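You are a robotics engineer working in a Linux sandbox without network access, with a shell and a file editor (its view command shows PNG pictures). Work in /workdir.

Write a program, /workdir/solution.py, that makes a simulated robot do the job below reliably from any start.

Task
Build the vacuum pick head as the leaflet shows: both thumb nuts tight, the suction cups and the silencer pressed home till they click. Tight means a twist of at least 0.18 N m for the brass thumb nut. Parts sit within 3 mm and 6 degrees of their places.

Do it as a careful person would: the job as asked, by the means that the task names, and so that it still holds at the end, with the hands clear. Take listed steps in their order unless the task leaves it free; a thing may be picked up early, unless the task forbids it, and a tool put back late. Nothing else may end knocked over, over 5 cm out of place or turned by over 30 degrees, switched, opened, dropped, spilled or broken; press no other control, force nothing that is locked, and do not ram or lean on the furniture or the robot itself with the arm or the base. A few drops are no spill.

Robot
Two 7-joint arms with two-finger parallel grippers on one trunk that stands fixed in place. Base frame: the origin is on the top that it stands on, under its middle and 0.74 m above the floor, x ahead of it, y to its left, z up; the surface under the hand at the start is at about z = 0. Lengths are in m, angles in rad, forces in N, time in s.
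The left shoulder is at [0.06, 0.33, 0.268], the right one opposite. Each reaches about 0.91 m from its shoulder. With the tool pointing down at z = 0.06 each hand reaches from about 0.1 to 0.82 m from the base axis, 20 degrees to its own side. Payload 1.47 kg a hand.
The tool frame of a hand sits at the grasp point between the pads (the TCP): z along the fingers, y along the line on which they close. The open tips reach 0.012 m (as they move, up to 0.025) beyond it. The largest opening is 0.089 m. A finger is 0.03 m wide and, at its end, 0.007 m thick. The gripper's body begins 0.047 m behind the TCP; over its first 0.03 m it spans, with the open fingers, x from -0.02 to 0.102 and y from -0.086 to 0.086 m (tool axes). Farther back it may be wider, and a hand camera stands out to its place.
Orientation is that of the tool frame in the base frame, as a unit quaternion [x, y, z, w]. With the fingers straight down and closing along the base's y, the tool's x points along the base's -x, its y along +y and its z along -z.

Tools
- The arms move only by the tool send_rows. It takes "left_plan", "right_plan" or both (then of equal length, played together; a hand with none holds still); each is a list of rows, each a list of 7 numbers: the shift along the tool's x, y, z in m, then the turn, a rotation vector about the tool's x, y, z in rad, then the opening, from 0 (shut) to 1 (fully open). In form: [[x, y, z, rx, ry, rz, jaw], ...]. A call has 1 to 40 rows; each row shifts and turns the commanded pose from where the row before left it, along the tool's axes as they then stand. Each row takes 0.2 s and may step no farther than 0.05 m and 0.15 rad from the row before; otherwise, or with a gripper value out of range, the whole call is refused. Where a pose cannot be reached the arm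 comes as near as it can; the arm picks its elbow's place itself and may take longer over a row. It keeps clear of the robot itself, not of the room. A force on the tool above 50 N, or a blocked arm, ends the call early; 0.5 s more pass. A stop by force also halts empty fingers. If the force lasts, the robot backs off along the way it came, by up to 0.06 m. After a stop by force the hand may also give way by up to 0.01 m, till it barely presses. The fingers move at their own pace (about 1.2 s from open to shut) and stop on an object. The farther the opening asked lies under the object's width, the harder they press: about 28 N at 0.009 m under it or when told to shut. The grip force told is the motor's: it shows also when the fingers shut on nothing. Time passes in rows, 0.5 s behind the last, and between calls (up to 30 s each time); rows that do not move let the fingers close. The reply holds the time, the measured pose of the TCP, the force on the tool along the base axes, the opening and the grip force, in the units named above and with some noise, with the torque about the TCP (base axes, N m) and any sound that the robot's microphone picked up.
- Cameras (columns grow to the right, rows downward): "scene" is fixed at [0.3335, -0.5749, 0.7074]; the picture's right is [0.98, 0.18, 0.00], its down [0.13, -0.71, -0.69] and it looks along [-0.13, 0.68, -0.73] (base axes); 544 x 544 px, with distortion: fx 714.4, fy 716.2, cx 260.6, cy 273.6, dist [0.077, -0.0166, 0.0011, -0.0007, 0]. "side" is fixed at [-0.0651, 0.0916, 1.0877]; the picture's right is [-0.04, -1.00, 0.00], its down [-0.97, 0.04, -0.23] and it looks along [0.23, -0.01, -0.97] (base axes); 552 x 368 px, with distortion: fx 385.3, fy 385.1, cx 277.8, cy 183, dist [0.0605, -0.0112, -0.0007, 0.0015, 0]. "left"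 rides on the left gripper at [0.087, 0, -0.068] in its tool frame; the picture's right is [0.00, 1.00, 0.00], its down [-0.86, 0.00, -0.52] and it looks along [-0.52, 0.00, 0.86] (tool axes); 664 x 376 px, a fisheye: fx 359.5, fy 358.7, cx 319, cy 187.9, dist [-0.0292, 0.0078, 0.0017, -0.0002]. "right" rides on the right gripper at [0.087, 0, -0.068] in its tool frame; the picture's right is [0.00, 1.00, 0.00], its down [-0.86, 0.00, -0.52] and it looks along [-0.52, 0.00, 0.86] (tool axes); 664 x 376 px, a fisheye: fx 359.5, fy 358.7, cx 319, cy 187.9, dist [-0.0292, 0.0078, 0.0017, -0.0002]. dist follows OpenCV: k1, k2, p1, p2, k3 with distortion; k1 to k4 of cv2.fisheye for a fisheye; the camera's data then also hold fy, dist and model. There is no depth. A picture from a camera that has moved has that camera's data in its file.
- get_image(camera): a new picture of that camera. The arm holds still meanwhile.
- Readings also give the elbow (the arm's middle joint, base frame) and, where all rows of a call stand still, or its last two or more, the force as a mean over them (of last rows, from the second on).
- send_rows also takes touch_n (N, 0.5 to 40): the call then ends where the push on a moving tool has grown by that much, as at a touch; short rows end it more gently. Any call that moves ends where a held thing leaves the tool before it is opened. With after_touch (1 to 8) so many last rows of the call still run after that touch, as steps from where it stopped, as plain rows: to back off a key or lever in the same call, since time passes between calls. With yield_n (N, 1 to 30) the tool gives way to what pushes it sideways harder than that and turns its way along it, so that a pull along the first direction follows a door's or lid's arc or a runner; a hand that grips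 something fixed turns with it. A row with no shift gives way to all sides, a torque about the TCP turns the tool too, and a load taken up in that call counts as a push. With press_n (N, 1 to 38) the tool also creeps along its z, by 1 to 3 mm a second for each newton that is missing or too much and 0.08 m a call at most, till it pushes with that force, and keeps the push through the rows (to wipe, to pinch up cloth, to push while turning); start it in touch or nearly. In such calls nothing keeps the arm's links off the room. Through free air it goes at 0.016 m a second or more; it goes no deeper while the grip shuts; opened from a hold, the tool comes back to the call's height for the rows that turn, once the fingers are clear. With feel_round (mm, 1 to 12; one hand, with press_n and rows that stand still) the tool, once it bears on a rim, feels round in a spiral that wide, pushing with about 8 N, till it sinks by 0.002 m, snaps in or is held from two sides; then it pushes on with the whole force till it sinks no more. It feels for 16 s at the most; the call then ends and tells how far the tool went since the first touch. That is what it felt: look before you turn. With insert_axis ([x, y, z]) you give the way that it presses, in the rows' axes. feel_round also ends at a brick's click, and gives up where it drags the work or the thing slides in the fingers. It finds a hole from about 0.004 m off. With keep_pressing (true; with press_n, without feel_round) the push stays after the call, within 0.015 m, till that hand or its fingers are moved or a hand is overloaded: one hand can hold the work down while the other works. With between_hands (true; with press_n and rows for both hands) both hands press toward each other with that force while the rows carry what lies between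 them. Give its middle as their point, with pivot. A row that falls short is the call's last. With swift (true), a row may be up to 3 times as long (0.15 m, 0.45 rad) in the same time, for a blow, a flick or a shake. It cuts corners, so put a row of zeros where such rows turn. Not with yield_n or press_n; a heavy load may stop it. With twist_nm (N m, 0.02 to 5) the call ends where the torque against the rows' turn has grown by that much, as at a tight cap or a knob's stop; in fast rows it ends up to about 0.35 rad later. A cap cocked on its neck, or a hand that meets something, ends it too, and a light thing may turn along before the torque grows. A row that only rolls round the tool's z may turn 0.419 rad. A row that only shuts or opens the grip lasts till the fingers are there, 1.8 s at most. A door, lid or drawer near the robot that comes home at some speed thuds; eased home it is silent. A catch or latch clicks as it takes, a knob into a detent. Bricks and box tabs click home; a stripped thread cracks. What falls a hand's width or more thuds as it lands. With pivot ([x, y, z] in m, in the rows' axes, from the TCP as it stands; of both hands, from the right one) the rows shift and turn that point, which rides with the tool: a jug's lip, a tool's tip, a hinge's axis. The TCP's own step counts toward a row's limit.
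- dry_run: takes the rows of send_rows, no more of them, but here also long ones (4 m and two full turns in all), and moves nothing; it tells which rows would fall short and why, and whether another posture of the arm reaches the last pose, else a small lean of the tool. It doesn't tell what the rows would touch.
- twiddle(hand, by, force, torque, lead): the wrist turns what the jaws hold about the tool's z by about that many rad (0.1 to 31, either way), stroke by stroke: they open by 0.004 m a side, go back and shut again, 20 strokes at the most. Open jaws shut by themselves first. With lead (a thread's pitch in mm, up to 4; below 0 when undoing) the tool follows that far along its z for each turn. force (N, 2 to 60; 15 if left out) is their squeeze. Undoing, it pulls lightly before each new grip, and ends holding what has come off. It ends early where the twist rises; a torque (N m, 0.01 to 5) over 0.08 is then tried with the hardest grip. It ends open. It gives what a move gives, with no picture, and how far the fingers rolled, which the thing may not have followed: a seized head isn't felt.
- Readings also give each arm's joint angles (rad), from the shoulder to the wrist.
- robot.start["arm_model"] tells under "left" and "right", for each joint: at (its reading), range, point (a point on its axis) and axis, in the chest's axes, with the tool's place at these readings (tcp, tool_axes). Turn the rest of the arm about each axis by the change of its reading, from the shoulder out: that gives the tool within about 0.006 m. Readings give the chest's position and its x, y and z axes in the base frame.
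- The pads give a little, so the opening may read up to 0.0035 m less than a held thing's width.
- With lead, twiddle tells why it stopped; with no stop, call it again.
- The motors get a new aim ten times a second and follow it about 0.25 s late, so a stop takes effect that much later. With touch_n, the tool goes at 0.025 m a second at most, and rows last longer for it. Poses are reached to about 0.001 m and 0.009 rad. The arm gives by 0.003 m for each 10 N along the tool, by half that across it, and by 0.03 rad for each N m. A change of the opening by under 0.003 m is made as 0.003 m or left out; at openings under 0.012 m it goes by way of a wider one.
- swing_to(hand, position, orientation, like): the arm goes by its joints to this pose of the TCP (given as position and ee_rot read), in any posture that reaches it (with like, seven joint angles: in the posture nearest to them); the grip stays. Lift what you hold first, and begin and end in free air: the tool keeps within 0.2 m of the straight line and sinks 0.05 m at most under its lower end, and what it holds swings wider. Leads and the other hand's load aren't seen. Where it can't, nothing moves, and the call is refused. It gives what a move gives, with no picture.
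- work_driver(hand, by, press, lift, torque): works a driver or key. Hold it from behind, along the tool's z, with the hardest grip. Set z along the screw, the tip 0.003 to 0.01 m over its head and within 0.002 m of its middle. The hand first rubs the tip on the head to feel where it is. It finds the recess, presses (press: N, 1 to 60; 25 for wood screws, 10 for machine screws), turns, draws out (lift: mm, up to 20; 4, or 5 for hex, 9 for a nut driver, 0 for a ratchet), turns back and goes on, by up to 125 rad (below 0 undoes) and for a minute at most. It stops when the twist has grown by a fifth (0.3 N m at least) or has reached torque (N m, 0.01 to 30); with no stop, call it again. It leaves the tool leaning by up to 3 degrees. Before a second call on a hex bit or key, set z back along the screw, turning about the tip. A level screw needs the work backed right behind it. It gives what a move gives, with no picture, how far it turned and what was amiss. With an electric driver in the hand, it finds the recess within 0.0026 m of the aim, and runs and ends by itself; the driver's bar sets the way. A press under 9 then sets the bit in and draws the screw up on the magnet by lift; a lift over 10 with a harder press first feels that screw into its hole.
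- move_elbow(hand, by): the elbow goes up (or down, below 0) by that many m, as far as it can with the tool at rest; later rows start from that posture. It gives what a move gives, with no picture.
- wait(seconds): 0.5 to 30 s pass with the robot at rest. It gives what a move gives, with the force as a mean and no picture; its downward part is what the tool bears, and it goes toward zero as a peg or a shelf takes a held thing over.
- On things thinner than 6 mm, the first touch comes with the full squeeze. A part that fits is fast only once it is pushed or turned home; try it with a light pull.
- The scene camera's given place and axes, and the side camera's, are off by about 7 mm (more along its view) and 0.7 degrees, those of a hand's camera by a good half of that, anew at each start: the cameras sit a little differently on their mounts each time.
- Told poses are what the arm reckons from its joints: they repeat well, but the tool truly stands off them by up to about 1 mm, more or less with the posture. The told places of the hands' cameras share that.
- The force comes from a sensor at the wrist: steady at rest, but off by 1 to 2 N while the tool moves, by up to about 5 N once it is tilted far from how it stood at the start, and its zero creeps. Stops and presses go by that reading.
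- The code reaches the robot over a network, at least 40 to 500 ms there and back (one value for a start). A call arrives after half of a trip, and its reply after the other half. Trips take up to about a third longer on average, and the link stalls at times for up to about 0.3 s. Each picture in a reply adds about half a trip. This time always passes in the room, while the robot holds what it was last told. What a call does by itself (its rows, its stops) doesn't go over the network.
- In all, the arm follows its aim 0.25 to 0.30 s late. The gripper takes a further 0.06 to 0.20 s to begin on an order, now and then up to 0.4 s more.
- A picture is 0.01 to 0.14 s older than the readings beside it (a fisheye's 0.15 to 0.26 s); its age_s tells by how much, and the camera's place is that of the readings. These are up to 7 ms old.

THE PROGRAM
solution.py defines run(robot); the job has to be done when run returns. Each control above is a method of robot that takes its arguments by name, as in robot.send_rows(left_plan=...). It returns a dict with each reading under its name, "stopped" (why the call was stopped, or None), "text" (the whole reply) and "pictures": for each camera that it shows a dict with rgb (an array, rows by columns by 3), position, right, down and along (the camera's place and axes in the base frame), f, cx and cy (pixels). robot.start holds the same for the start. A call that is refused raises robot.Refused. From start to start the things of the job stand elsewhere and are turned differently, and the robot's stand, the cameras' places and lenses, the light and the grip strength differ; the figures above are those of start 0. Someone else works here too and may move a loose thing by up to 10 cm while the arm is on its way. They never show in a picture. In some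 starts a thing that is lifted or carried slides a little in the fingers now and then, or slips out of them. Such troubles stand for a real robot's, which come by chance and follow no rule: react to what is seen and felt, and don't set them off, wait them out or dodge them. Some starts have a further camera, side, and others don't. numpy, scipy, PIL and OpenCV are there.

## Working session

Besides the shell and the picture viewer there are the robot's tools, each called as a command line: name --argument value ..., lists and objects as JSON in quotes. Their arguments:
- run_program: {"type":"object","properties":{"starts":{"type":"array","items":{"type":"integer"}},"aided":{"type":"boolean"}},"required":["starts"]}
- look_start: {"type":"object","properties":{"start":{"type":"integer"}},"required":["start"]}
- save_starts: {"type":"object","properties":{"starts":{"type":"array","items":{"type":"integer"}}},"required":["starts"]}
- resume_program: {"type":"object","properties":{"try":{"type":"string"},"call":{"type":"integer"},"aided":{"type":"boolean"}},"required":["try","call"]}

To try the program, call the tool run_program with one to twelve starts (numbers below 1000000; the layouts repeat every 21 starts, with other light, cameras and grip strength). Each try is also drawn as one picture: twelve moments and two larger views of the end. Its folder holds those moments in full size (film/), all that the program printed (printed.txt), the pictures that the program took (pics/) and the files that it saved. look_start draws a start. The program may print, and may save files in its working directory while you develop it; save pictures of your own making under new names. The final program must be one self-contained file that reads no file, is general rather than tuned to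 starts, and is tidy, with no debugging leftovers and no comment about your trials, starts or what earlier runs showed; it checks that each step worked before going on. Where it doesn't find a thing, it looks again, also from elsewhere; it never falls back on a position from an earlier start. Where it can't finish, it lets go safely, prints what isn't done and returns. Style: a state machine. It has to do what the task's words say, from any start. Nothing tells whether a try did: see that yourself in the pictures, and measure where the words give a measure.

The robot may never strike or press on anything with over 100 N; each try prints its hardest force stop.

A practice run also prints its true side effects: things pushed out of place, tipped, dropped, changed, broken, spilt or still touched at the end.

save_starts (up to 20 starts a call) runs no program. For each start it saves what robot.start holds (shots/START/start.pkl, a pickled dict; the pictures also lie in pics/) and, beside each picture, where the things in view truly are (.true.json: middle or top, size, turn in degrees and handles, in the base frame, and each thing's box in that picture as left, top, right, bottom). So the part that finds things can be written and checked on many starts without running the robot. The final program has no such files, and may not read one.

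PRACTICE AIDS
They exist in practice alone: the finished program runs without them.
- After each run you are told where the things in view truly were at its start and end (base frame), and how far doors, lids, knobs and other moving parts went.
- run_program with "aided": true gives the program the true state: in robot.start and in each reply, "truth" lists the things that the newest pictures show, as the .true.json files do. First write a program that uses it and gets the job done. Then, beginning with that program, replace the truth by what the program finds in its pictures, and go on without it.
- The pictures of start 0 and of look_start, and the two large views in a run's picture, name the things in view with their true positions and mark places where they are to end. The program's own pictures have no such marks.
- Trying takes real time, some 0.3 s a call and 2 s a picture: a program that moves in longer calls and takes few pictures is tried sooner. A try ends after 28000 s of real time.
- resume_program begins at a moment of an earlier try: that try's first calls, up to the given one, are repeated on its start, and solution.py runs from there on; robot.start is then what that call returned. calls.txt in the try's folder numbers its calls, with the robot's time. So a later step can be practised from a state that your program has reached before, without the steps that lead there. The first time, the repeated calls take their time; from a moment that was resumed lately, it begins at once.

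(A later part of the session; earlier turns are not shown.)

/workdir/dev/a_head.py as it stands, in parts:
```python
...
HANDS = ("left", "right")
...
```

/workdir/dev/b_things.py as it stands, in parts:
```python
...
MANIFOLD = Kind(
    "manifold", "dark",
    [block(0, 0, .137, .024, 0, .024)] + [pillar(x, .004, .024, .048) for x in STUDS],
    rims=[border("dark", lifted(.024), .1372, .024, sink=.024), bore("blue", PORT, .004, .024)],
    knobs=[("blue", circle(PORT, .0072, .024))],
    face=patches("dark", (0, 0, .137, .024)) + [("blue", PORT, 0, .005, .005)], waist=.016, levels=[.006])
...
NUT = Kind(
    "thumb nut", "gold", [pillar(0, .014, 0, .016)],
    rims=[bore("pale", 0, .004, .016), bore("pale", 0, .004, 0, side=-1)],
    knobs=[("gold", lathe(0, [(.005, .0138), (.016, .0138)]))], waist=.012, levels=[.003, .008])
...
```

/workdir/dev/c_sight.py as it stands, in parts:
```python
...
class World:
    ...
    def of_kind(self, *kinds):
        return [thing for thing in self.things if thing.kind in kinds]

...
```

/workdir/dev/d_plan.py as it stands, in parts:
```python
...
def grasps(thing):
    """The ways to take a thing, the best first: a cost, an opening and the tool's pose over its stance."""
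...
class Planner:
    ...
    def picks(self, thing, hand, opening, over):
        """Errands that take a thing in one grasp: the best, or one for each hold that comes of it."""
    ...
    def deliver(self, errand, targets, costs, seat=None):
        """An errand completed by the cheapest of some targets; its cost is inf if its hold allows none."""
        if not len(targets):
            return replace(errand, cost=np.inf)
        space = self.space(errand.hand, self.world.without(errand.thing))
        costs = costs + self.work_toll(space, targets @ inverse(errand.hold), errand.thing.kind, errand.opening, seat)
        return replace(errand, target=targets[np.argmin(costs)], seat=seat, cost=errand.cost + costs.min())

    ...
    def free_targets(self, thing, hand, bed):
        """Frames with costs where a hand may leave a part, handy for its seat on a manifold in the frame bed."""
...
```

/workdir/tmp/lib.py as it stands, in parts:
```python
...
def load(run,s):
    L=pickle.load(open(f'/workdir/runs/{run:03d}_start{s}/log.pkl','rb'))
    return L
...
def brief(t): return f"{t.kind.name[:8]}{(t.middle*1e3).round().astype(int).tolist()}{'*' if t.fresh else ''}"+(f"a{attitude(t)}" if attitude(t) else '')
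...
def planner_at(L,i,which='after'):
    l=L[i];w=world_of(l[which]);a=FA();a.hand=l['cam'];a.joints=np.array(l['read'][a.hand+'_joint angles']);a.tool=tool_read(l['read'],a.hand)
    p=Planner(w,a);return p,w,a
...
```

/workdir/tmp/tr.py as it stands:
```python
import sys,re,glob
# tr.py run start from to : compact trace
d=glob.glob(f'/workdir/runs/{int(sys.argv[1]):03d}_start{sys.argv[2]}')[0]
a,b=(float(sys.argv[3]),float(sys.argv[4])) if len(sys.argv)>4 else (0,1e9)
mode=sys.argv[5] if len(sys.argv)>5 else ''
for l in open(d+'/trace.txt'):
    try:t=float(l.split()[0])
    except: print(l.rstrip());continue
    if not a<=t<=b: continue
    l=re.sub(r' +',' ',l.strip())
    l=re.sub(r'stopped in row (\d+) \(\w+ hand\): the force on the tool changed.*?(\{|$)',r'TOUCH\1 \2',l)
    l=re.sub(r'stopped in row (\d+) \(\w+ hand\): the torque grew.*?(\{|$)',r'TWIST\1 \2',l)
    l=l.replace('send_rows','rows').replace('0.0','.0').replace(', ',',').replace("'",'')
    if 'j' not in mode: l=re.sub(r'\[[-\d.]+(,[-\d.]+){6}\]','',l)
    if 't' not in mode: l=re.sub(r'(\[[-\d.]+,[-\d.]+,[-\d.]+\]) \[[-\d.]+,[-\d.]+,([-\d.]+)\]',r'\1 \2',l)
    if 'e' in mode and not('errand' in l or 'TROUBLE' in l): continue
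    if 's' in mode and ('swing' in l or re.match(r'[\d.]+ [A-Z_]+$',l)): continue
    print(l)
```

```bash
cd /workdir && head -c 29000 dev/c_sight.py
```

```text
# ------------------------------------------------------------------- sight

MOUNT = np.array([[0, -.8559, -.51716, .08657], [1, 0, 0, 0], [0, -.51716, .8559, -.0683], [0, 0, 0, 1]])
TABLE_GREEN = np.array([0.72, 1.0, 0.84])
CHANNELS = {"pale": (1, 0, 0), "dark": (0, -1, 0), "blue": (-.5, -.5, 1), "gold": (1, -.6, -.4)}
COMPASS = circle(0, 1.0, 0.0, 20)[:, :2]
COARSE = 4  # pixels for each cell of a coarse picture


def table_colour(pictures):
    """The table's colour in one camera: the greenest large part of its pictures."""
    pixels = np.vstack([picture["rgb"][::8, ::8].reshape(-1, 3) for picture in pictures]) + 1.0
    pixels = pixels[pixels[:, 1] > np.percentile(pixels[:, 1], 30)]
    greenness = np.log(pixels) @ [-1, 2, -1]
    return np.median(pixels[greenness > 0.8 * np.percentile(greenness, 85)], axis=0)


class View:
    """A hand camera's picture, balanced on the table's green, with what the robot itself hides."""

    def __init__(self, picture, tool, opening, robot_beads, mount, table):
        self.focal = np.array([picture["f"], picture["fy"]])
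        self.centre = np.array([picture["cx"], picture["cy"]])
        self.bend = np.r_[picture["dist"][3::-1], 1.0]
        self.size = np.array(picture["rgb"].shape[1::-1])
        self.tool, self.opening, self.robot_beads = tool, opening, robot_beads
        self.aim(mount)
        self.balance(cv2.GaussianBlur(picture["rgb"].astype(np.float32), (0, 0), 0.7), table)

    def aim(self, mount):
        self.frame = self.tool @ mount
        self.into, self.eye = inverse(self.frame), self.frame[:3, 3]
        cells = [np.arange((COARSE - 1) / 2, size, COARSE) for size in self.size]
        self.coarse_rays = self.rays(np.stack(np.meshgrid(*cells), -1))
        self.cover = np.full(self.size[::-1], np.inf, np.float32)
        fingers = place_beads(self.tool, finger_beads(self.opening))
        for spheres, in_front in ((self.robot_beads, False), (fingers, True)):
            far = np.linalg.norm(spheres[:, :3] - self.eye, axis=1)
            spots, ahead = self.project(spheres[:, :3]), carry(self.into, spheres[:, :3])[:, 2] / far
            for n in np.argsort(-far):
                if ahead[n] > 0.2:
                    radius = self.focal[0] * spheres[n, 3] / far[n] * (1.3 - 0.25 * ahead[n]) + 3
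                    cv2.circle(self.cover, spots[n].round().astype(int), int(radius),
                               0.0 if in_front else far[n] - 0.3 * spheres[n, 3], -1)

    def balance(self, rgb, table):
        """Scale the colours so that the table has its known green, and sort the pixels by colour."""
        coarse = (cv2.resize(rgb, self.coarse_rays.shape[1::-1], interpolation=cv2.INTER_AREA) + 1) / table
        alike = np.linalg.norm(np.log(coarse / coarse[..., 1:2]), axis=-1) < 0.08
        light = np.median(np.r_[coarse[alike, 1], np.ones(200)])
        self.rgb = rgb * np.float32(TABLE_GREEN / table / light)
        red, green, blue = np.moveaxis(cv2.GaussianBlur(self.rgb, (0, 0), 0.7) + np.float32(0.04), -1, 0)
        warm, cold = np.log(red / green / 0.73), np.log(blue / green / 0.845)
        plain = (warm > 0.13) & (warm < 0.65) & (np.abs(cold - 0.1) < 0.35)
        masks = {"table": (warm < 0.11) & (warm > -0.3) & (np.abs(cold) < 0.1) & (green > 0.3),
                 "blue": (cold - warm > 0.55) & (cold > 0.3),
                 "gold": (cold < -0.3) & (warm > 0.0) & (warm < 0.95),
                 "yellow": cold < -0.92,
                 "glare": (warm > 0.2) & (warm < 0.65) & (cold < 0.2) & (red > 1.2),
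                 "red": warm > 0.95,
                 "pale": plain & (red > 0.95),
                 "dark": plain & (green < 0.75)}
        self.masks = {colour: mask.astype(np.uint8) for colour, mask in masks.items()}

    def behind(self, colour):
        """The same view, but with the pixels of a colour taken to hide whatever is there."""
        view = copy.copy(self)
        view.cover = np.where(cv2.dilate(self.masks[colour], disc(2)), np.float32(0), self.cover)
        return view

    def project(self, points):
        seen = carry(self.into, points)
        aside = np.hypot(seen[..., 0], seen[..., 1]) + 1e-12
        angle = np.minimum(np.arctan2(aside, seen[..., 2]), 1.5)
        scale = angle * np.polyval(self.bend, angle ** 2) / aside
        return seen[..., :2] * scale[..., None] * self.focal + self.centre

    def rays(self, spots):
        plane = (spots - self.centre) / self.focal
        angle = bent = np.linalg.norm(plane, axis=-1, keepdims=True)
        for _ in range(4):
            angle = bent / np.polyval(self.bend, angle ** 2)
        return np.concatenate([unit(plane) * np.sin(angle), np.cos(angle)], -1) @ self.frame[:3, :3].T

    def on_level(self, rays, z):
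        return self.eye + rays * (self.eye[2] - z) / np.maximum(-rays[..., 2:], 0.05)

    @staticmethod
    def sample(image, spots, how=cv2.INTER_NEAREST):
        return cv2.remap(image, spots.astype(np.float32), None, how)

    def shows(self, points, solids):
        """Which points lie in the picture, hidden neither by the robot nor by these bodies."""
        spots, far = self.project(points), np.linalg.norm(points - self.eye, axis=-1)
        inside = np.all((spots > 4) & (spots < self.size - 5), axis=-1)
        return (inside & (self.sample(self.cover, spots[None])[0] > far)
                & (solids.depth(self.eye, unit(points - self.eye)) > far - 0.002))

    def outline(self, kind, frame):
        """Points on a kind's edges as they would show here, with outward directions and channels."""
        out, eye = [], carry(inverse(frame), self.eye)
        for rim in kind.rims:
            if rim.side * unit(eye - rim.points[0])[2] < 0.3 * abs(rim.side):
                continue
            shown = dot(eye - rim.points, rim.outward) > 0
            points = rim.points - np.outer(shown, rim.sink * UP)
            spots, ahead, beside = self.project(carry(frame, np.stack(
                [points, points + 1e-4 * rim.along, points + 1e-4 * rim.outward])))
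            normals = unit(ahead - spots)[:, ::-1] * [1, -1]
            out.append((points, normals * np.sign(dot(normals, beside - spots))[:, None], rim.colour))
        for colour, cloud in kind.knobs:
            out.append((cloud[np.argmax(self.project(carry(frame, cloud)) @ COMPASS.T, 0)], COMPASS, colour))
        return (carry(frame, np.vstack([points for points, _, _ in out])),
                np.vstack([normals for _, normals, _ in out]),
                np.vstack([np.tile(CHANNELS[colour], (len(points), 1)) for points, _, colour in out]))

    def edges(self, spots, normals, channels, reach):
        """How far along each normal its channel falls most steeply, in pixels; nan where it doesn't."""
        steps = np.arange(-reach - 1.5, reach + 1.6, 0.5)
        lines, aside = spots[:, None] + steps[:, None] * normals[:, None], normals[:, None, ::-1] * [1, -1]
        colours = sum(self.sample(self.rgb, lines + side * aside, cv2.INTER_LINEAR) for side in (-1, 0, 1))
        profile = dot(colours, channels[:, None]) / 3
        fall = profile[:, :-4] - profile[:, 4:]
        before, here, after, steps = fall[:, :-2], fall[:, 1:-1], fall[:, 2:], steps[3:-3]
        worth = (here >= before) * (here > after) * (here > 0.06) * here * np.exp(-(steps / reach) ** 2)
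        best = np.arange(len(spots)), np.argmax(worth, axis=1)
        nudge = 0.25 * (before - after)[best] / np.minimum((before - 2 * here + after)[best], -1e-6)
        return np.where(worth[best] > 0, steps[best[1]] + nudge, np.nan)

    def stencil(self, cloud, origin=(0, 0), size=None):
        """The outline of a cloud of points, filled, in the picture or in a window of it."""
        image = np.zeros(self.size[::-1] if size is None else size, np.uint8)
        corners = np.round(8 * (self.project(cloud) - origin)).astype(np.int32)
        return cv2.fillConvexPoly(image, cv2.convexHull(corners), 1, shift=3)


@dataclass
class Fit:
    frame: np.ndarray
    quality: float  # share of the edge points in view that lie on an edge of the picture
    shown: float    # share of the edge points that are in view
    count: float    # and their number


def fit(sights, frame, slack, reaches, others, hinge=None, close=1.2):
    """Move a frame till the members' edges in each (view, members) lie on those of the picture.

    It moves along and about the axes of hinge, about as far as slack says for each of the six.
    The shares count for the worse of the hinge's x and y, so that a bar's ends weigh as its sides do.
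    """
    hinge = frame if hinge is None else hinge
    slack, moved, start = np.asarray(slack, float), np.zeros(6), inverse(hinge) @ frame
    for reach in reaches:
        matches = []
        for view, members in sights:
            for n, (kind, place) in enumerate(members):
                points, normals, channels = view.outline(kind, frame @ place)
                shown = view.shows(points, others + Solids([(k, frame @ p) for k, p in members[n + 1:]]))
                spots = view.project(points)
                goals = dot(spots, normals) + view.edges(spots, normals, channels, reach)
                matches.append((view, carry(start @ inverse(frame), points), normals, goals, shown))
        shown = np.concatenate([match[-1] for match in matches])
        if shown.sum() < 5:
            return Fit(frame, 0.0, 0.0, 0.0)
        for _ in range(3):
            slopes, misses = [], []
            for view, local, normals, goals, _ in matches:
                points = carry(pose(moved[:3], moved[3:]), local)
                reached = dot(view.project(carry(hinge, points + 1e-5 * np.eye(4, 3)[:, None])), normals)
                pull = (reached[:3] - reached[3]).T / 1e-5
                slopes.append(np.c_[pull, np.cross(points - moved[:3], pull)])
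                misses.append(goals - reached[3])
            slopes, misses = np.vstack(slopes), np.nan_to_num(np.concatenate(misses), nan=1e3)
            trust = shown / (1 + (misses / (0.3 * reach)) ** 2) ** 2 / max(0.5 * reach, 1.0) ** 2
            weighted = (slopes * slack).T * trust
            moved += slack * np.linalg.solve(weighted @ (slopes * slack) + np.eye(6),
                                             weighted @ misses - moved / np.maximum(slack, 1e-9))
        frame = hinge @ pose(moved[:3], moved[3:]) @ start
    bearing = unit(slopes[:, :2]) ** 2
    return Fit(frame, np.min((shown & (np.abs(misses) < close)) @ bearing / (shown @ bearing + 0.3)),
               np.min(shown @ bearing / bearing.sum(axis=0)) * len(sights), np.min(shown @ bearing))


def fit_held(view, thing):
    """Fit a part between the pads, which leave it free to slide down and to pitch."""
    sideways = 0.0 if thing.kind.round else 1.0
    slack = (.0015, .0005 * sideways, .004, 0, .04, .005 * sideways)
    hinge = shifted(about(2, np.arctan2(-view.tool[0, 1], view.tool[1, 1])), view.tool[:3, 3])

    def best_from(drops, pitches):
        starts = [hinge @ pose(-drop * UP, (0, pitch, 0)) @ inverse(hinge) @ thing.frame
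                  for drop in drops for pitch in pitches]
        return max((fit([(view, thing.features())], start, slack, (10, 6, 3, 2), Solids([]), hinge, close=1.8)
                    for start in starts), key=lambda found: found.quality - 15 * distance(found.frame, thing.frame))

    found = best_from((0, 0.004), (0,))
    return found if found.quality > 0.75 or thing.kind.round else best_from((0, 0.004), rad([0, 4, -4, 8, -8, 14, -14]))


def finger_edges(opening):
    """The edges of the dark fingers that their hand's camera sees against the table."""
    y, z = opening / 2 - 0.0001, tip(opening)
    lines = [((.0157, y + .003, z - .0011), (.0157, y + .0055, z - .0011), 4, UP),
             ((.0157, y + .007, z - .003), (.0157, y + .007, z - .015), 6, (0, 1, 0))]
    if opening > 0.045:
        lines += [((-.011, y, z - .00015), (.009, y, z - .00015), 6, (0, -1, 0)),
                  ((-.01445, y, z - .005), (-.01445, y, z - .025), 6, (0, -1, 0))]
    rims = [Rim("dark", np.linspace(a, b, count) * flip, unit(np.subtract(b, a)) * flip, flip * outward)
            for a, b, count, outward in lines for flip in np.array([[1, 1, 1], [1, -1, 1]])]
    return Kind("fingers", "dark", [], rims)


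def calibrate(views):
    """Where a camera truly sits on its hand, from views of the fingers at several openings."""
    sights = []
    for view in views:
        view = copy.copy(view)
        view.tool = np.eye(4)
        view.aim(MOUNT)
        view.cover[:] = np.inf
        sights.append((view, [(finger_edges(view.opening), np.eye(4))]))
    starts = [pose(shift) for shift in itertools.product((-.004, 0, .004), repeat=3)]
    rough = max((fit(sights, start, [.005] * 3 + [0] * 3, (12, 6, 3), Solids([]), MOUNT) for start in starts),
                key=lambda found: found.quality)
    found = fit(sights, rough.frame, [.005] * 3 + [.01] * 3, (4, 2, 2), Solids([]), MOUNT)
    if found.quality < 0.5:
        raise Trouble("the fingers do not show where they should")
    return inverse(found.frame) @ MOUNT


# ------------------------------------------------------- finding flat things

CELL = 0.004
GRID = np.stack(np.meshgrid(np.arange(-0.36, 0.68, CELL), np.arange(-1.0, 1.0, CELL), indexing="ij"), -1)


def from_above(views, z, solids, colours):
    """For each cell of the grid at a height: the share of the views in which it has each colour."""
    shares, total = np.zeros((len(colours),) + GRID.shape[:2], np.float32), np.zeros(GRID.shape[:2])
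    for view in views:
        span = 1.5 * view.eye[2]
        window = tuple(slice(*np.clip((np.array([-span, span]) + at - first) / CELL, 0, 999).astype(int))
                       for at, first in zip(view.eye, GRID[0, 0]))
        points = np.dstack([GRID[window], np.full(total[window].shape, z)])
        spots, far = view.project(points), np.linalg.norm(points - view.eye, axis=-1)
        free = np.isinf(solids.depth(view.eye, view.coarse_rays)).astype(np.uint8)
        weight = view.sample(free, spots / COARSE - 0.4) * (view.sample(view.cover, spots) > far) / far ** 4
        total[window] += weight
        for share, colour in zip(shares, colours):
            share[window] += weight * view.sample(view.masks[colour], spots)
    return dict(zip(colours, shares / np.float32(total + 1e-9))), total > 0


def likely_places(thing, views, solids):
    """The frames at which a thing's coloured rectangles agree best with the views."""
    members = [(kind, place) for kind, place in thing.members() if kind.face]
    face = [(colour, x + place[0, 3], y, half_x, half_y) for kind, place in members
            for colour, x, y, half_x, half_y in kind.face if kind is thing.kind or colour not in (None, "table")]
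    colours = sorted({colour for colour, *_ in face if colour})
    level = 0.007 if thing.kind in (GASKET, PLATE) else 0.0
    shares, seen = from_above(views, level + max(kind.top + place[2, 3] for kind, place in members), solids, colours)
    if not seen.any():
        return []
    window = ndimage.find_objects(seen.astype(int))[0]
    layers = {colour: (share - shares[thing.kind.colour if colour == "table" else "table"])[window]
              for colour, share in shares.items()}
    for colour in {"blue", "gold"} & set(colours):
        layers[colour] = np.minimum(2 * cv2.dilate(shares[colour][window], np.ones((3, 3))), 1)
    span = int(max(np.hypot(abs(x) + half_x, abs(y) + half_y) for _, x, y, half_x, half_y in face) / CELL) + 1
    cells = np.dstack(np.mgrid[-span:span + 1, -span:span + 1]) * CELL
    yaws = rad(np.arange(0, 360 if thing.kind in (MANIFOLD, EASEL) else 180, 5))
    scores = []
    for yaw in yaws:
        local, paint = cells @ about(2, yaw)[:2, :2], np.full(cells.shape[:2], -1)
        for colour, x, y, half_x, half_y in face:
            inside = np.all(np.abs(local - [x, y]) <= [half_x, half_y], axis=-1)
            paint[inside] = colours.index(colour) if colour else -1
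        kernels = [(colour, np.float32(paint == n)) for n, colour in enumerate(colours) if n in paint]
        scores.append(sum(cv2.filter2D(layers[colour], -1, kernel / kernel.sum(), borderType=cv2.BORDER_CONSTANT)
                          for colour, kernel in kernels) / len(kernels))
    best, turn = np.max(scores, axis=0), np.argmax(scores, axis=0)
    out = []
    while len(out) < (14 if thing.kind is EASEL else 4) and best.max() > 0.25:
        cell = np.unravel_index(np.argmax(best), best.shape)
        out.append(flat(*GRID[window][cell], yaws[turn[cell]], level))
        best[np.linalg.norm(GRID[window] - GRID[window][cell], axis=-1) < 0.03] = -1
    return out


def fit_flat(thing, frame, views, others, reaches):
    """Fit a flat thing; one that may lie aslant is laid level if it nearly is."""
    sights, close = [(view, thing.features()) for view in views], 1.7 if len(views) == 1 else 2.2
    if thing.kind in (GASKET, PLATE) or (thing.kind is FILTER and frame[2, 3] > 0.004):
        found = fit(sights, frame, (.01, .01, .008, .25, .06, .06), reaches, others, close=close)
        level = min((0.0, REST.top), key=lambda z: abs(z - found.frame[2, 3]))
        if abs(found.frame[2, 3] - level) > 0.003 or found.frame[2, 2] < np.cos(0.05):
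            return found
        frame, reaches = flat(*found.frame[:2, 3], yaw_of(found.frame), level), reaches[-2:]
    elif frame[2, 2] > np.cos(0.05):
        frame = flat(*frame[:2, 3], yaw_of(frame), frame[2, 3] * (frame[2, 3] > 0.004))
    return fit(sights, frame, (.01, .01, .0005, .002, .002, .06), reaches, others, close=close)


# ------------------------------------------------------- finding round parts

ROUND_KINDS = {"gold": (NUT, SILENCER), "blue": (CUP,)}
ATTITUDES = [(0, 0.0)] + [(1, yaw) for yaw in rad(np.arange(0, 180, 20))]


def knob_stencil(view, members, colour):
    out = np.zeros(view.size[::-1], np.uint8)
    for kind, frame in members:
        for cloud in (cloud for knob_colour, cloud in kind.knobs if knob_colour == colour):
            out |= view.stencil(carry(frame, cloud))
    return out


def disc(radius):
    return cv2.getStructuringElement(cv2.MORPH_ELLIPSE, (2 * radius + 1,) * 2)


def filled(mask, filling):
    """A mask with the bays and holes of its blobs closed, as far as they are of a filling."""
    hulls = np.zeros_like(mask)
    for outline in cv2.findContours(mask, cv2.RETR_EXTERNAL, cv2.CHAIN_APPROX_SIMPLE)[0]:
        hull = cv2.convexHull(outline)
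        if cv2.contourArea(outline) > 0.4 * cv2.contourArea(hull):
            cv2.fillConvexPoly(hulls, hull, 1)
    return mask | (hulls & filling)


def best_round(view, kind, spot, coloured, plain, members):
    """The part of a kind that best covers the coloured pixels at a spot and spares the plain ones.

    It may stand or lie, on the table or on a member. With it come its score and the shares of both that it covers.
    """
    ray, solids = view.rays(spot), Solids(members)
    reach = int(0.026 * view.focal[0] / np.linalg.norm(view.on_level(ray, 0.02) - view.eye)) + 3
    window = spot + np.dstack(np.meshgrid(*[np.arange(-2 * reach, 2 * reach + 1)] * 2))
    depth = np.minimum(solids.depth(view.eye, view.rays(window)), view.sample(view.cover, window))
    coloured, plain, yellow = (view.sample(mask, window) for mask in (coloured, plain, view.masks["yellow"]))
    signs = coloured - np.float32(plain)
    yellow = yellow[2 * reach - 2:2 * reach + 3, 2 * reach - 2:2 * reach + 3].mean()
    supports = [(0.0, None)] + [(frame[2, 3] + kind.top, Solids([(kind, frame)])) for kind, frame in members]
    best = (0.0, None, 0.0, 1.0)
    for level, support in supports:
        if support and (level > 0.045 or support.distance(view.on_level(ray, level + 0.01)) > 0.025):
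            continue
        shown = signs * (depth > np.linalg.norm(view.on_level(ray, level + 0.012) - view.eye) - 0.004)
        for quarters, yaw in ATTITUDES:
            place = about(2, yaw) @ resting(kind, quarters)
            cloud = carry(place, kind.knobs[0][1])
            centre = cloud.mean(axis=0)
            inner = view.stencil(cloud - centre + view.on_level(ray, level + centre[2]),
                                 spot - reach, (2 * reach + 1,) * 2)
            near, wide = cv2.dilate(inner, disc(1)), cv2.dilate(inner, disc(3))
            scores = (cv2.matchTemplate(np.maximum(shown, 0), np.float32(0.5 * inner + near - 0.5 * wide), cv2.TM_CCORR)
                      + cv2.matchTemplate(np.minimum(shown, 0), np.float32(inner), cv2.TM_CCORR))
            _, score, _, (column, row) = cv2.minMaxLoc(scores)
            score *= (1 - quarters * (0.25 if kind is NUT else 0.07)) * (0.96 if support else 1.0)
            score *= 1 - 0.3 * abs(yellow - (kind is SILENCER))
            foot = view.on_level(view.rays(spot + [column - reach, row - reach]), level + centre[2]) - centre
            thing = Thing(kind, shifted(place, foot))
            if (score > best[0] and solids.distance(thing.middle) > 0.003
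                    and (not support or support.distance(foot) < 0.002)):
                covered = shown[row:row + 2 * reach + 1, column:column + 2 * reach + 1][inner > 0]
                best = (score, thing, np.mean(covered > 0), np.mean(covered < 0))
    return best


def round_parts(view, colour, mask, members):
    """The loose round parts that show in a colour's mask, besides the known members."""
    known = cv2.dilate(knob_stencil(view, members, colour), disc(2))
    plain = 1 - cv2.dilate(view.masks["gold"] | view.masks["blue"] | mask, disc(1))
    coloured, found = mask * (1 - known), []
    untried = cv2.morphologyEx(coloured, cv2.MORPH_CLOSE, disc(1))
    for _ in range(14):
        _, thickness, _, spot = cv2.minMaxLoc(cv2.distanceTransform(untried, cv2.DIST_L2, 3))
        if thickness < 2.5:
            break
        cv2.circle(untried, spot, int(2 * thickness), 0, -1)
        guesses = [best_round(view, kind, np.array(spot, float), coloured, plain, members) for kind in ROUND_KINDS[colour]]
        for _, thing, covered, bare in sorted(guesses, key=lambda guess: -guess[0]):
            if covered < 0.35 or bare > 0.25 * covered:
                continue
            thing.frame = turned_over(view, thing) if looks_reversed(view, thing) else thing.frame
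            edges = fit([(view, thing.members())], thing.frame, (.003, .003, 0, 0, 0, .3 * attitude(thing)), (4, 2),
                        Solids(members), stance(thing), close=1.5)
            if edges.quality > 0.3:
                thing.frame, thing.fresh = edges.frame, True
                thing.seen_from = np.linalg.norm(thing.middle - view.eye) / min(covered + bare + 0.15, 1.0) ** 2
                found.append(thing)
                members = members + thing.placed()
                used = cv2.dilate(knob_stencil(view, thing.placed(), colour), disc(2)) > 0
                coloured[used] = untried[used] = 0
                break
    return found


def turned_over(view, thing):
    """A round part's frame if its ends are the other way about, with the same outline in a view."""
    middle = thing.kind.knobs[0][1][:, 2]
    middle = (middle.min() + middle.max()) / 2
    turned = Thing(thing.kind, thing.frame @ lifted(middle) @ about(0, np.pi) @ lifted(-middle))
    ray = thing.middle - view.eye
    return shifted(turned.frame, ray * (thing.middle[2] - turned.middle[2]) / min(ray[2], -0.02))


def looks_reversed(view, thing):
    """Whether a near view shows a cup's socket, a nut's washer or a silencer's stem at the other end."""
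    def mean(image, frame, radius, z):
        spots = view.project(carry(frame, circle(0, radius, z)))
        return view.sample(image, spots[None], cv2.INTER_LINEAR)[0].astype(float).mean(axis=0)

    kind, frames = thing.kind, (thing.frame, turned_over(view, thing))
    facing = unit(view.eye - thing.middle) @ thing.frame[:3, 2]
    if np.linalg.norm(thing.middle - view.eye) > (0.4 if kind is NUT else 0.3):
        return False
    if kind is SILENCER or abs(facing) < 0.4:
        here, there = (mean(view.masks["table"], frame, .002, .002 if kind is NUT else .005) for frame in frames)
        return kind is not CUP and attitude(thing) == 1 and here > there + 0.3
    foot_first = frames[int(facing > 0)]
    if not view.shows(carry(foot_first, circle(0, .005, 0)), Solids([])).all():
        return False
    if kind is CUP:
        shade = mean(view.rgb, foot_first, .001, 0)[2] / mean(view.rgb, foot_first, .005, 0)[2]
        return shade < 0.7 if facing > 0 else shade > 0.9
    washer, wheel = (np.log(mean(view.rgb, foot_first, *ring) + 0.05) @ (1, 0, -1) for ring in ((.006, 0), (.011, .005)))
    return washer < 0.4 * wheel if facing > 0 else washer > 0.7 * wheel


# ------------------------------------------------------------ what is known

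class World:
    """Where the table and the things on it were last seen."""

    def __init__(self, views):
        self.things, self.lost_at = [], {}
        shares, _ = from_above(views, 0.0, Solids([]), ["table"])
        green = ndimage.binary_opening(shares["table"] > 0.6, iterations=3)
        labels, _ = ndimage.label(green)
        sizes = np.bincount(labels[green])
        self.edges = ConvexHull(GRID[green & (sizes[labels] > 0.15 * sizes.max())]).equations
        self.missing = [Thing(kind, np.eye(4)) for kind in FLAT_KINDS]
        for thing in list(self.missing):
            self.search(thing, views, Solids.of(self.things))
        for view in views:
            self.note_round_parts(view, [])

    def of_kind(self, *kinds):
        return [thing for thing in self.things if thing.kind in kinds]

    def without(self, *things):
        return [thing for thing in self.things if thing not in things]

    def loose(self, *besides):
        """The parts other than the manifold."""
        return [thing for thing in self.without(*besides) if thing.kind in PARTS[1:]]

    def inland(self, points):
        """How far points lie inside the table's edges."""
        return -np.max(points[..., :2] @ self.edges[:, :2].T + self.edges[:, 2], axis=-1)

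    def lose(self, thing):
        """Note that a thing is not where its frame says."""
        self.things, self.lost_at[thing.kind] = self.without(thing), thing.middle * [1, 1, 0]
        if not thing.kind.round:
            self.missing.append(thing)

    def note(self, thing, frame, distance):
        thing.frame, thing.seen_from, thing.fresh = frame, distance, True
        self.things = self.without(thing) + [thing]
        self.missing = [other for other in self.missing if other is not thing]

    def look(self, view, held):
        """Bring all this up to date with a view; held is a list of what the hand carries."""
        for thing in self.things:
            thing.fresh = False
        for thing in self.of_kind(*FLAT_KINDS):
            self.track(thing, view, Solids.of(self.without(thing) + held))
        for thing in list(self.missing):
            self.search(thing, [view], Solids.of(self.things + held))
        self.note_round_parts(view, held)

    def track(self, thing, view, others):
        """Fit a flat thing where it was; if it has been moved, look for it all over the view."""
        spheres = place_beads(thing.frame, thing.beads())
        skin = spheres[:, :3] + spheres[:, 3:] * UP
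        skin, far = skin[view.shows(skin, others)], np.linalg.norm(thing.middle - view.eye)
        if len(skin) < 0.08 * len(spheres) or far > 0.5:
            return
        found = fit_flat(thing, thing.frame, [view], others, (10, 6, 3, 2))
        if found.quality < 0.7 and far < 0.3:
            found = max([found] + [fit_flat(thing, thing.frame @ flat(*step), [view], others, (7, 3, 2))
                                   for step in 0.006 * COMPASS[::3]], key=lambda found: found.quality)
        if found.quality > 0.6 and found.count > 4:
            if far < max(0.3, thing.seen_from) or distance(found.frame, thing.frame) > 0.012 * far:
                self.note(thing, found.frame, far)
        elif len(skin) < 0.25 * len(spheres):
            return
        elif view.sample(view.masks["table"], view.project(skin)[None]).mean() > 0.6:
            self.lose(thing)
        elif far < 0.3:
            self.search(thing, [view], others)

    def search(self, thing, views, others):
        """Look for a flat thing all over some views, and note it if it is there."""
        fits = [fit_flat(thing, frame, views, others, (12, 8, 4, 3))
                for frame in likely_places(thing, views, others)]
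        fits = [found for found in fits if found.shown > 0.2 and others.distance(
            carry(found.frame, (0, 0, thing.kind.top)), 0.01) > -0.001 and self.inland(found.frame[:3, 3]) > -0.2]
        best = max(fits, key=lambda found: found.quality, default=None)
        if best and best.quality > 0.55:
            self.note(thing, best.frame, 2 * min(np.linalg.norm(best.frame[:3, 3] - view.eye) for view in views))

    def note_round_parts(self, view, held):
        """Keep the round pa
```

```bash
cd /workdir && sed -n '/def note_round_parts/,$p' dev/c_sight.py; python tmp/tr.py 16 19 0 2000 e | head -80
```

```text
    def note_round_parts(self, view, held):
        """Keep the round parts that are hidden here or known better, and find all others anew."""
        solids = Solids.of([thing for thing in self.things if not thing.kind.round] + held)
        ground, depth = view.on_level(view.coarse_rays, 0.012), solids.depth(view.eye, view.coarse_rays)
        far = np.linalg.norm(ground - view.eye, axis=-1)
        area, open_table = (cv2.resize(np.uint8(cells), view.size, interpolation=cv2.INTER_NEAREST) for cells in (
            (self.inland(ground) > -0.015) & (far < 0.7) & (depth > 0.7 * far),
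            ndimage.binary_erosion(np.isinf(depth), iterations=2, border_value=1)))
        glare = view.masks["glare"] * open_table * np.isinf(view.cover)
        masks = {"gold": filled(view.masks["gold"] | glare, 1 - view.masks["table"]), "blue": view.masks["blue"]}
        doubtful = []
        for thing in self.of_kind(NUT, SILENCER, CUP):
            far = np.linalg.norm(thing.middle - view.eye)
            skin = carry(thing.frame, thing.kind.knobs[0][1])
            if far < 0.65 and view.shows(skin + 0.012 * unit(view.eye - skin), solids).mean() > 0.8:
                inside = knob_stencil(view, thing.placed(), thing.kind.colour) > 0
                if masks[thing.kind.colour][inside].mean() < 0.3 or view.masks["table"][inside].mean() > 0.3:
                    self.lose(thing)
                elif far < max(1.2 * thing.seen_from, 0.3):
                    self.things.remove(thing)
                    doubtful.append(thing)
        for colour, mask in masks.items():
            members = [member for thing in self.things + held for member in thing.placed()]
            sight = view.behind("blue") if colour == "gold" else view
            found = round_parts(sight, colour, mask * area, members)
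            for old in (thing for thing in doubtful if thing.kind.colour == colour):
                rivals = [new for new in found if new.fresh and np.linalg.norm(old.middle - new.middle) < 0.025]
                if all(new.seen_from > max(1.2 * old.seen_from, 0.3) for new in rivals):
                    found = [new for new in found if new not in rivals] + [old]
                for new in rivals:
                    if new.kind is old.kind and np.linalg.norm(old.middle - new.middle) < 0.009 \
                            and new.frame[:3, 2] @ old.frame[:3, 2] < -0.7:
                        new.frame = turned_over(view, new)
            for thing in found:
                if thing.fresh and looks_reversed(sight, thing):
                    thing.frame = turned_over(view, thing)
            self.things += found

    def check_seat(self, view, manifold, seat):
        """Measure how high the part on a seat stands, or strike it off if it is not there."""
        height = manifold.fitted.pop(seat)
        found = fit([(view, [(seat.kind, np.eye(4))])], manifold.frame @ lifted(height, seat.x),
                    (.001, .001, .005, 0, .02 * (not seat.kind.round), .005), (10, 5, 3, 2), Solids.of(self.things))
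        place = inverse(manifold.frame) @ found.frame
        if found.quality > 0.4 and np.hypot(place[0, 3] - seat.x, place[1, 3]) < 0.003 and abs(place[2, 0]) < 0.025:
            manifold.fitted[seat] = place[2, 3]
        elif not seat.kind.round:
            self.things.append(Thing(seat.kind, found.frame))
50.6 errand left manifold att 0 -> aside cost 1.9 open .064 lean -15 [0.1913 0.2120 .0307] [0.2600 0.1600 .0000] cpu 1.4
65.6 errand left manifold att 0 -> aside cost 1.5 open .064 lean -15 [0.1905 0.2099 .0308] [0.2600 0.1600 .0000] cpu 1.2
89.4 errand left filter att 0 -> filter in its pocket cost 2.1 open .038 lean -0 [.0879 0.6363 .0302] [0.2480 0.1364 .0147] cpu 1.6
99.0 errand left filter att 0 -> filter in its pocket cost 1.8 open .038 lean 0 [.0872 0.6344 .0306] [0.2480 0.1364 .0147] cpu 0.5
127.2 errand left gasket att 0 -> gasket over the studs cost 1.6 open .064 lean -0 [0.2010 -0.1039 .0350] [0.2493 0.1391 .0240] cpu 0.4
134.3 errand left gasket att 0 -> gasket over the studs cost 1.4 open .064 lean 0 [0.2013 -0.1065 .0349] [0.2493 0.1391 .0240] cpu 0.3
161.3 errand left cup plate att 0 -> cup plate over the studs cost 1.5 open .064 lean 0 [0.3270 -.0420 .0229] [0.2483 0.1381 .0276] cpu 0.6
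165.6 errand left cup plate att 0 -> cup plate over the studs cost 1.5 open .064 lean 0 [0.3277 -.0414 .0226] [0.2483 0.1381 .0276] cpu 0.6
188.5 errand left thumb nut att 0 -> aside cost 1.9 open .044 lean -15 [0.2650 0.3126 .0299] [0.3200 0.1000 .0000] cpu 3.6
197.3 errand left thumb nut att 0 -> aside cost 1.3 open .044 lean -15 [0.2646 0.3146 .0299] [0.3200 0.4000 .0000] cpu 3.3
220.1 errand left thumb nut att 0 -> thumb nut 1 tight cost 1.2 open .044 lean 0 [0.3196 0.4006 .0319] [0.1998 .0538 .0359] cpu 0.3
328.6 errand left thumb nut att 0 -> aside cost 2.6 open .044 lean -15 [-.0066 0.1800 .0299] [0.2800 .0200 .0000] cpu 2.3
346.6 errand left thumb nut att 0 -> aside cost 2.6 open .044 lean -15 [-.0095 0.1810 .0299] [0.2800 .0400 .0000] cpu 2.2
357.4 TROUBLE GRASP a move was cut short
361.7 errand left thumb nut att 2 -> aside cost 16.7 open .044 lean -30 [-.0420 0.1859 .0312] [0.2800 .0400 .0160] cpu 3.3
369.9 errand left thumb nut att 2 -> aside cost 16.5 open .044 lean -30 [-.0417 0.1861 .0312] [0.2800 .0400 .0160] cpu 3.1
395.6 errand left thumb nut att 2 -> aside cost 14.7 open .044 lean 0 [0.2805 .0400 .0269] [0.3000 .0400 .0160] cpu 4.5
403.6 errand left thumb nut att 2 -> aside cost 14.3 open .044 lean 0 [0.2801 .0400 .0269] [0.3000 .0400 .0160] cpu 4.3
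427.2 errand left thumb nut att 2 -> aside cost 14.3 open .044 lean 0 [0.3006 .0398 .0269] [0.3000 .0400 .0160] cpu 4.2
451.3 errand left thumb nut att 2 -> aside cost 14.3 open .044 lean 0 [0.2999 .0401 .0269] [0.3000 .0400 .0160] cpu 4.2
474.9 errand left thumb nut att 2 -> aside cost 14.2 open .044 lean 0 [0.3005 .0400 .0269] [0.3000 .0400 .0160] cpu 4.4
498.5 errand left thumb nut att 2 -> aside cost 14.3 open .044 lean 0 [0.2999 .0403 .0269] [0.3000 .0400 .0160] cpu 4.2
522.0 errand left thumb nut att 2 -> aside cost 14.3 open .044 lean 0 [0.3001 .0405 .0269] [0.3000 .0400 .0160] cpu 4.0
545.6 errand left thumb nut att 2 -> aside cost 14.2 open .044 lean 0 [0.3007 .0396 .0269] [0.3000 .0400 .0160] cpu 4.1
569.1 errand left thumb nut att 2 -> aside cost 14.3 open .044 lean 0 [0.3004 .0404 .0269] [0.3000 .0400 .0160] cpu 4.1
593.2 errand left thumb nut att 2 -> aside cost 14.2 open .044 lean 0 [0.3006 .0398 .0269] [0.3000 .0400 .0160] cpu 4.2
616.8 errand left thumb nut att 2 -> aside cost 14.2 open .044 lean 0 [0.3008 .0406 .0269] [0.3000 .0400 .0160] cpu 4.2
640.6 errand left thumb nut att 2 -> aside cost 14.3 open .044 lean 0 [0.3001 .0399 .0269] [0.3000 .0400 .0160] cpu 4.3
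664.3 errand left thumb nut att 2 -> aside cost 14.2 open .044 lean 0 [0.3009 .0399 .0269] [0.3000 .0400 .0160] cpu 4.1
687.6 errand left thumb nut att 2 -> aside cost 14.3 open .044 lean 0 [0.3001 .0399 .0269] [0.3000 .0400 .0160] cpu 4.3
711.9 errand left thumb nut att 2 -> aside cost 14.3 open .044 lean 0 [0.3001 .0404 .0269] [0.3000 .0400 .0160] cpu 4.2
735.6 errand left thumb nut att 2 -> aside cost 14.2 open .044 lean 0 [0.3002 .0402 .0269] [0.3000 .0400 .0160] cpu 4.4
759.1 errand left thumb nut att 2 -> aside cost 14.3 open .044 lean 0 [0.3006 .0401 .0269] [0.3000 .0400 .0160] cpu 4.5
784.1 errand left thumb nut att 2 -> aside cost 14.3 open .044 lean 0 [0.3000 .0399 .0269] [0.3000 .0400 .0160] cpu 4.6
808.3 errand left thumb nut att 2 -> aside cost 14.2 open .044 lean 0 [0.3001 .0403 .0269] [0.3000 .0400 .0160] cpu 4.6
832.3 errand left thumb nut att 2 -> aside cost 14.3 open .044 lean 0 [0.3011 .0400 .0269] [0.3000 .0400 .0160] cpu 4.3
855.9 errand left thumb nut att 2 -> aside cost 14.3 open .044 lean 0 [0.3004 .0409 .0269] [0.3000 .0400 .0160] cpu 4.3
879.6 errand left thumb nut att 2 -> aside cost 14.2 open .044 lean 0 [0.3008 .0404 .0269] [0.3000 .0400 .0160] cpu 4.4
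904.2 errand left thumb nut att 2 -> aside cost 14.2 open .044 lean 0 [0.3004 .0401 .0269] [0.3000 .0400 .0160] cpu 4.4
928.0 errand left thumb nut att 2 -> aside cost 14.3 open .044 lean 0 [0.3005 .0401 .0269] [0.3000 .0400 .0160] cpu 4.4
951.7 errand left thumb nut att 2 -> aside cost 14.2 open .044 lean 0 [0.3004 .0400 .0269] [0.3000 .0400 .0160] cpu 5.1
976.1 errand left thumb nut att 2 -> aside cost 14.3 open .044 lean 0 [0.2997 .0406 .0269] [0.3000 .0400 .0160] cpu 4.6
1000.3 errand left thumb nut att 2 -> aside cost 14.3 open .044 lean 0 [0.3008 .0396 .0269] [0.3000 .0400 .0160] cpu 4.6
1024.1 errand left thumb nut att 2 -> aside cost 14.2 open .044 lean 0 [0.3000 .0407 .0269] [0.3000 .0400 .0160] cpu 4.8
1048.2 errand left thumb nut att 2 -> aside cost 14.2 open .044 lean 0 [0.3003 .0403 .0269] [0.3000 .0400 .0160] cpu 4.8
1072.3 errand left thumb nut att 2 -> aside cost 14.3 open .044 lean 0 [0.3002 .0398 .0269] [0.3000 .0400 .0160] cpu 4.9
```

```bash
cd /workdir && python tmp/tr.py 16 19 344 430 s | cut -c1-200; cat runs/016_start19/printed.txt | head; ls runs/016_start19 runs/016_start19/pics | head -30
```

```text
346.6 picture 25
346.6 errand left thumb nut att 0 -> aside cost 2.6 open .044 lean -15 [-.0095 0.1810 .0299] [0.2800 .0400 .0000] cpu 2.2
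352.4 rows l 4 [-.0109 0.1758 .0494] [0.2,-0.4,0.2] .01 .0436 
354.2 rows l 5 {touch_n: 4} [-.0093 0.1811 .0299] [0.1,-0.4,0.1] .01 .0436 
355.8 rows l 1 [-.0092 0.1812 .0298] [0.2,-0.4,0.1] .01 .0281 
357.4 rows l 4 [-.0121 0.1716 0.1134] [.0,-0.4,0.2] .0 .0  stopped in row 4 (left hand): the held thing left the tool; the commanded pose is now the measured one
357.4 TROUBLE GRASP a move was cut short
360.5 rows l 1 [-.0122 0.1717 0.1131] [.0,-0.4,-0.3] .0 .0436 
361.7 picture 26
361.7 errand left thumb nut att 2 -> aside cost 16.7 open .044 lean -30 [-.0420 0.1859 .0312] [0.2800 .0400 .0160] cpu 3.3
369.9 picture 27
369.9 errand left thumb nut att 2 -> aside cost 16.5 open .044 lean -30 [-.0417 0.1861 .0312] [0.2800 .0400 .0160] cpu 3.1
376.7 rows l 4 [-.0356 0.1787 .0484] [0.2,-0.7,0.5] -.04 .0436 
378.5 rows l 5 {touch_n: 4} [-.0419 0.1859 .0310] [0.9,-1.0,0.8] -.01 .0436 
380.1 rows l 1 [-.0419 0.1861 .0311] [.0,-0.4,0.5] -.03 .0277 
381.7 rows l 4 [-.0299 0.1706 0.1111] [0.2,-0.5,-0.6] -.04 .0277 
386.4 picture 28
388.9 rows l 4 [0.2838 .0377 .0513] [.0,-0.8,-0.3] -.07 .0277 
391.3 rows l 8 {touch_n: 3} [0.2838 .0381 .0322] [0.2,-0.4,0.2] -.05 .0277  TOUCH8 
392.7 rows l 1 [0.2838 .0381 .0322] [0.3,-0.6,.0] -.05 .0436 
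394.3 rows l 4 [0.2996 .0286 0.1121] [0.2,-0.6,-0.2] -.06 .0436 
395.6 picture 29
395.6 errand left thumb nut att 2 -> aside cost 14.7 open .044 lean 0 [0.2805 .0400 .0269] [0.3000 .0400 .0160] cpu 4.5
403.6 picture 30
403.6 errand left thumb nut att 2 -> aside cost 14.3 open .044 lean 0 [0.2801 .0400 .0269] [0.3000 .0400 .0160] cpu 4.3
410.6 rows l 5 [0.2801 .0401 .0465] [0.1,-0.1,-0.3] .01 .0436 
412.4 rows l 5 {touch_n: 4} [0.2800 .0403 .0268] [.0,-0.5,-0.5] .01 .0436 
414.0 rows l 1 [0.2799 .0404 .0268] [0.1,-0.4,-0.2] .01 .0277 
415.6 rows l 4 [0.2798 .0399 0.1120] [-0.1,-0.5,-1.0] .0 .0277 
417.9 picture 31
420.5 rows l 4 [0.3002 .0406 .0470] [0.1,-0.6,-0.9] .01 .0277 
423.0 rows l 8 {touch_n: 3} [0.3000 .0405 .0271] [0.4,-0.7,-0.4] .02 .0274  TOUCH8 
424.4 rows l 1 [0.3000 .0405 .0270] [0.2,-0.6,-0.5] .01 .0436 
426.0 rows l 4 [0.2990 .0403 0.1120] [0.1,-0.7,-0.7] .01 .0436 
427.2 picture 32
427.2 errand left thumb nut att 2 -> aside cost 14.3 open .044 lean 0 [0.3006 .0398 .0269] [0.3000 .0400 .0160] cpu 4.2
[357 p25] GRASP: a move was cut short
Not done: thumb nut 2 tight, suction cup 1 clicked home, suction cup 2 clicked home, suction cup 3 clicked home, suction cup 4 clicked home, suction cup 5 clicked home, silencer clicked home
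clock 1103.9 pictures 89 cpu 196
runs/016_start19:
calls.txt
film
film.png
log.pkl
pics
printed.txt
solution.py
trace.txt

runs/016_start19/pics:
000_left.json
000_left.png
000_right.json
000_right.png
000_scene.json
000_scene.png
000_side.json
000_side.png
009_right.json
009_right.png
014_right.json
014_right.png
019_right.json
019_right.png
024_right.json
024_right.png
029_left.json
029_left.png
034_left.json
```

```bash
cd /workdir/tmp && export OMP_NUM_THREADS=1 && cat sh.py && python sh.py 16:19:25,26,30,32
```

```text
# sh.py run start i j k ... : overlays (after)
from lib import *
ims=[]
for a in sys.argv[1:]:
    run,s,idx=a.split(':');L=load(int(run),s);ims+=[shown(L,int(i)) for i in idx.split(',')]
sheet(ims,2)
```

View /workdir/tmp/m.png

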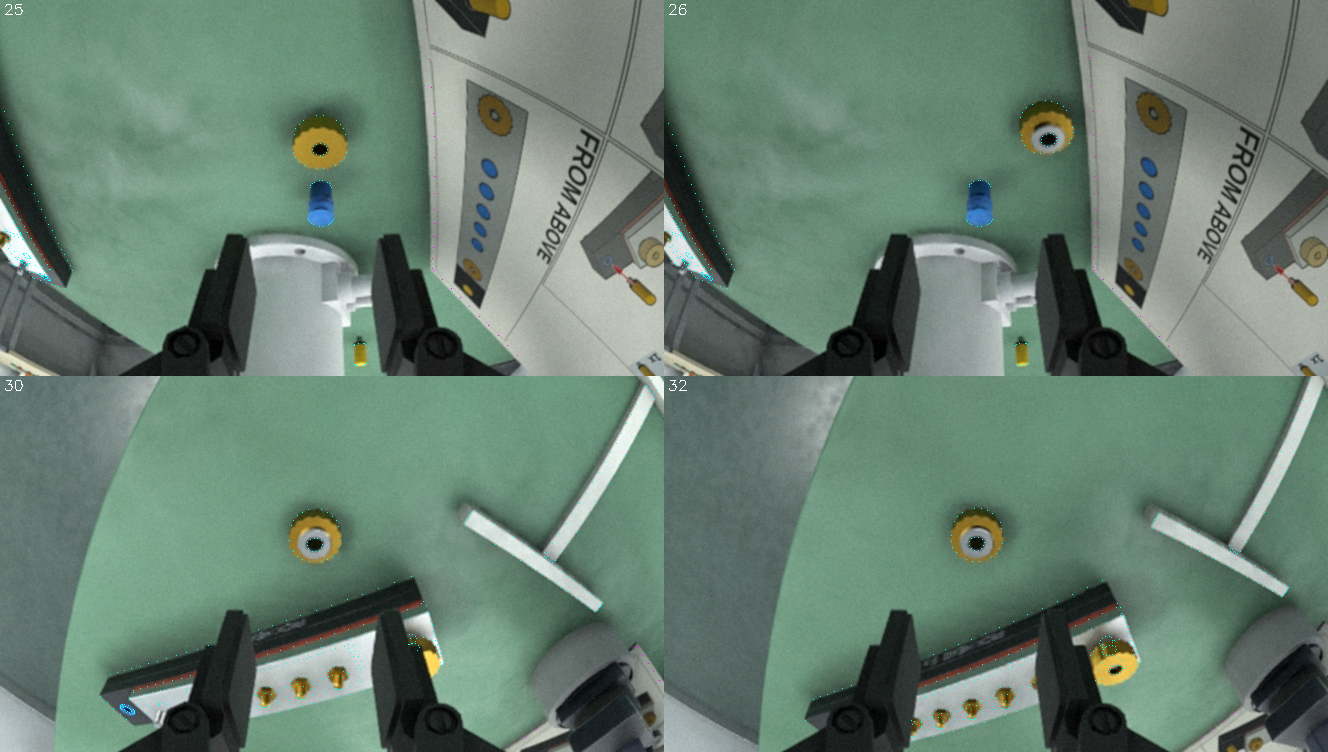

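```bash
cd /workdir/tmp && export OMP_NUM_THREADS=1 && cat > t48.py <<'E'
from lib import *
L=load(16,19);p,w,a=planner_at(L,32)
print([brief(t) for t in w.things])
nut=w.of_kind(NUT)[0];man=w.of_kind(MANIFOLD)[0]
for hand in HANDS:
    fr,c=p.free_targets(nut,hand,man.frame);n=len(fr)//3
    print(hand,[ (np.isfinite(c[i*n:(i+1)*n]).sum(),c[i*n:(i+1)*n].min().round(1)) for i in range(3)])
    for cost,opening,over in grasps(nut):
        for pick in p.picks(nut,hand,opening,over):
            r=[p.deliver(pick,fr[i*n:(i+1)*n],c[i*n:(i+1)*n]).cost for i in range(3)]
            print(hand,round(cost,1),opening,round(np.degrees(np.arcsin(over[2,0]))),round(pick.cost,1),np.round(r,1))
E
python t48.py
```

```text
['leaflet[-168, 148, 2]', 'suction [137, 670, 12]', 'suction [172, 637, 28]', 'suction [247, 659, 12]', 'peg boar[190, 576, 8]', 'suction [319, 614, 12]', 'silencer[24, 505, 19]', 'suction [3, 230, 13]', 'plate re[157, -113, 7]*', 'manifold[261, 159, 11]*', 'thumb nu[301, 40, 8]*a2']
left [(np.int64(168), np.float64(0.1)), (np.int64(85), np.float64(4.7)), (np.int64(168), np.float64(14.0))]
left 0.0 0.044 0 0.1 [ inf  inf 14.3]
left 0.5 0.044 15 0.5 [ inf  inf 14.9]
left 0.5 0.044 -15 0.2 [ inf  inf 14.5]
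left 0.6 0.035 0 0.1 [ inf  inf 14.3]
left 1.0 0.044 30 0.5 [inf inf 15.]
left 1.0 0.044 -30 0.3 [ inf  inf 14.6]
left 1.1 0.035 15 0.5 [ inf  inf 14.9]
left 1.1 0.035 -15 0.2 [ inf  inf 14.5]
left 1.6 0.044 45 0.6 [ inf  inf 15.2]
left 1.6 0.035 30 0.5 [inf inf 15.]
left 1.6 0.035 -30 0.3 [ inf  inf 14.6]
left 2.1 0.044 60 0.6 [ inf  inf 15.3]
left 2.2 0.035 45 0.6 [ inf  inf 15.2]
left 2.7 0.035 60 0.6 [ inf  inf 15.3]
right [(np.int64(168), np.float64(0.1)), (np.int64(79), np.float64(4.7)), (np.int64(168), np.float64(14.0))]
right 0.0 0.044 0 1.5 [inf inf 17.]
right 0.5 0.044 15 1.5 [inf inf 17.]
right 0.5 0.044 -15 1.5 [inf inf 17.]
right 0.6 0.035 0 1.5 [inf inf 17.]
right 1.0 0.044 30 1.5 [inf inf 17.]
right 1.0 0.044 -30 1.5 [inf inf 17.]
right 1.1 0.035 15 1.5 [inf inf 17.]
right 1.1 0.035 -15 1.5 [inf inf 17.]
right 1.6 0.044 45 1.5 [inf inf 17.]
right 1.6 0.035 30 1.5 [inf inf 17.]
right 1.6 0.035 -30 1.5 [inf inf 17.]
right 2.1 0.044 60 1.5 [inf inf 17.]
right 2.2 0.035 45 1.5 [inf inf 17.]
right 2.7 0.035 60 1.5 [inf inf 17.]
```

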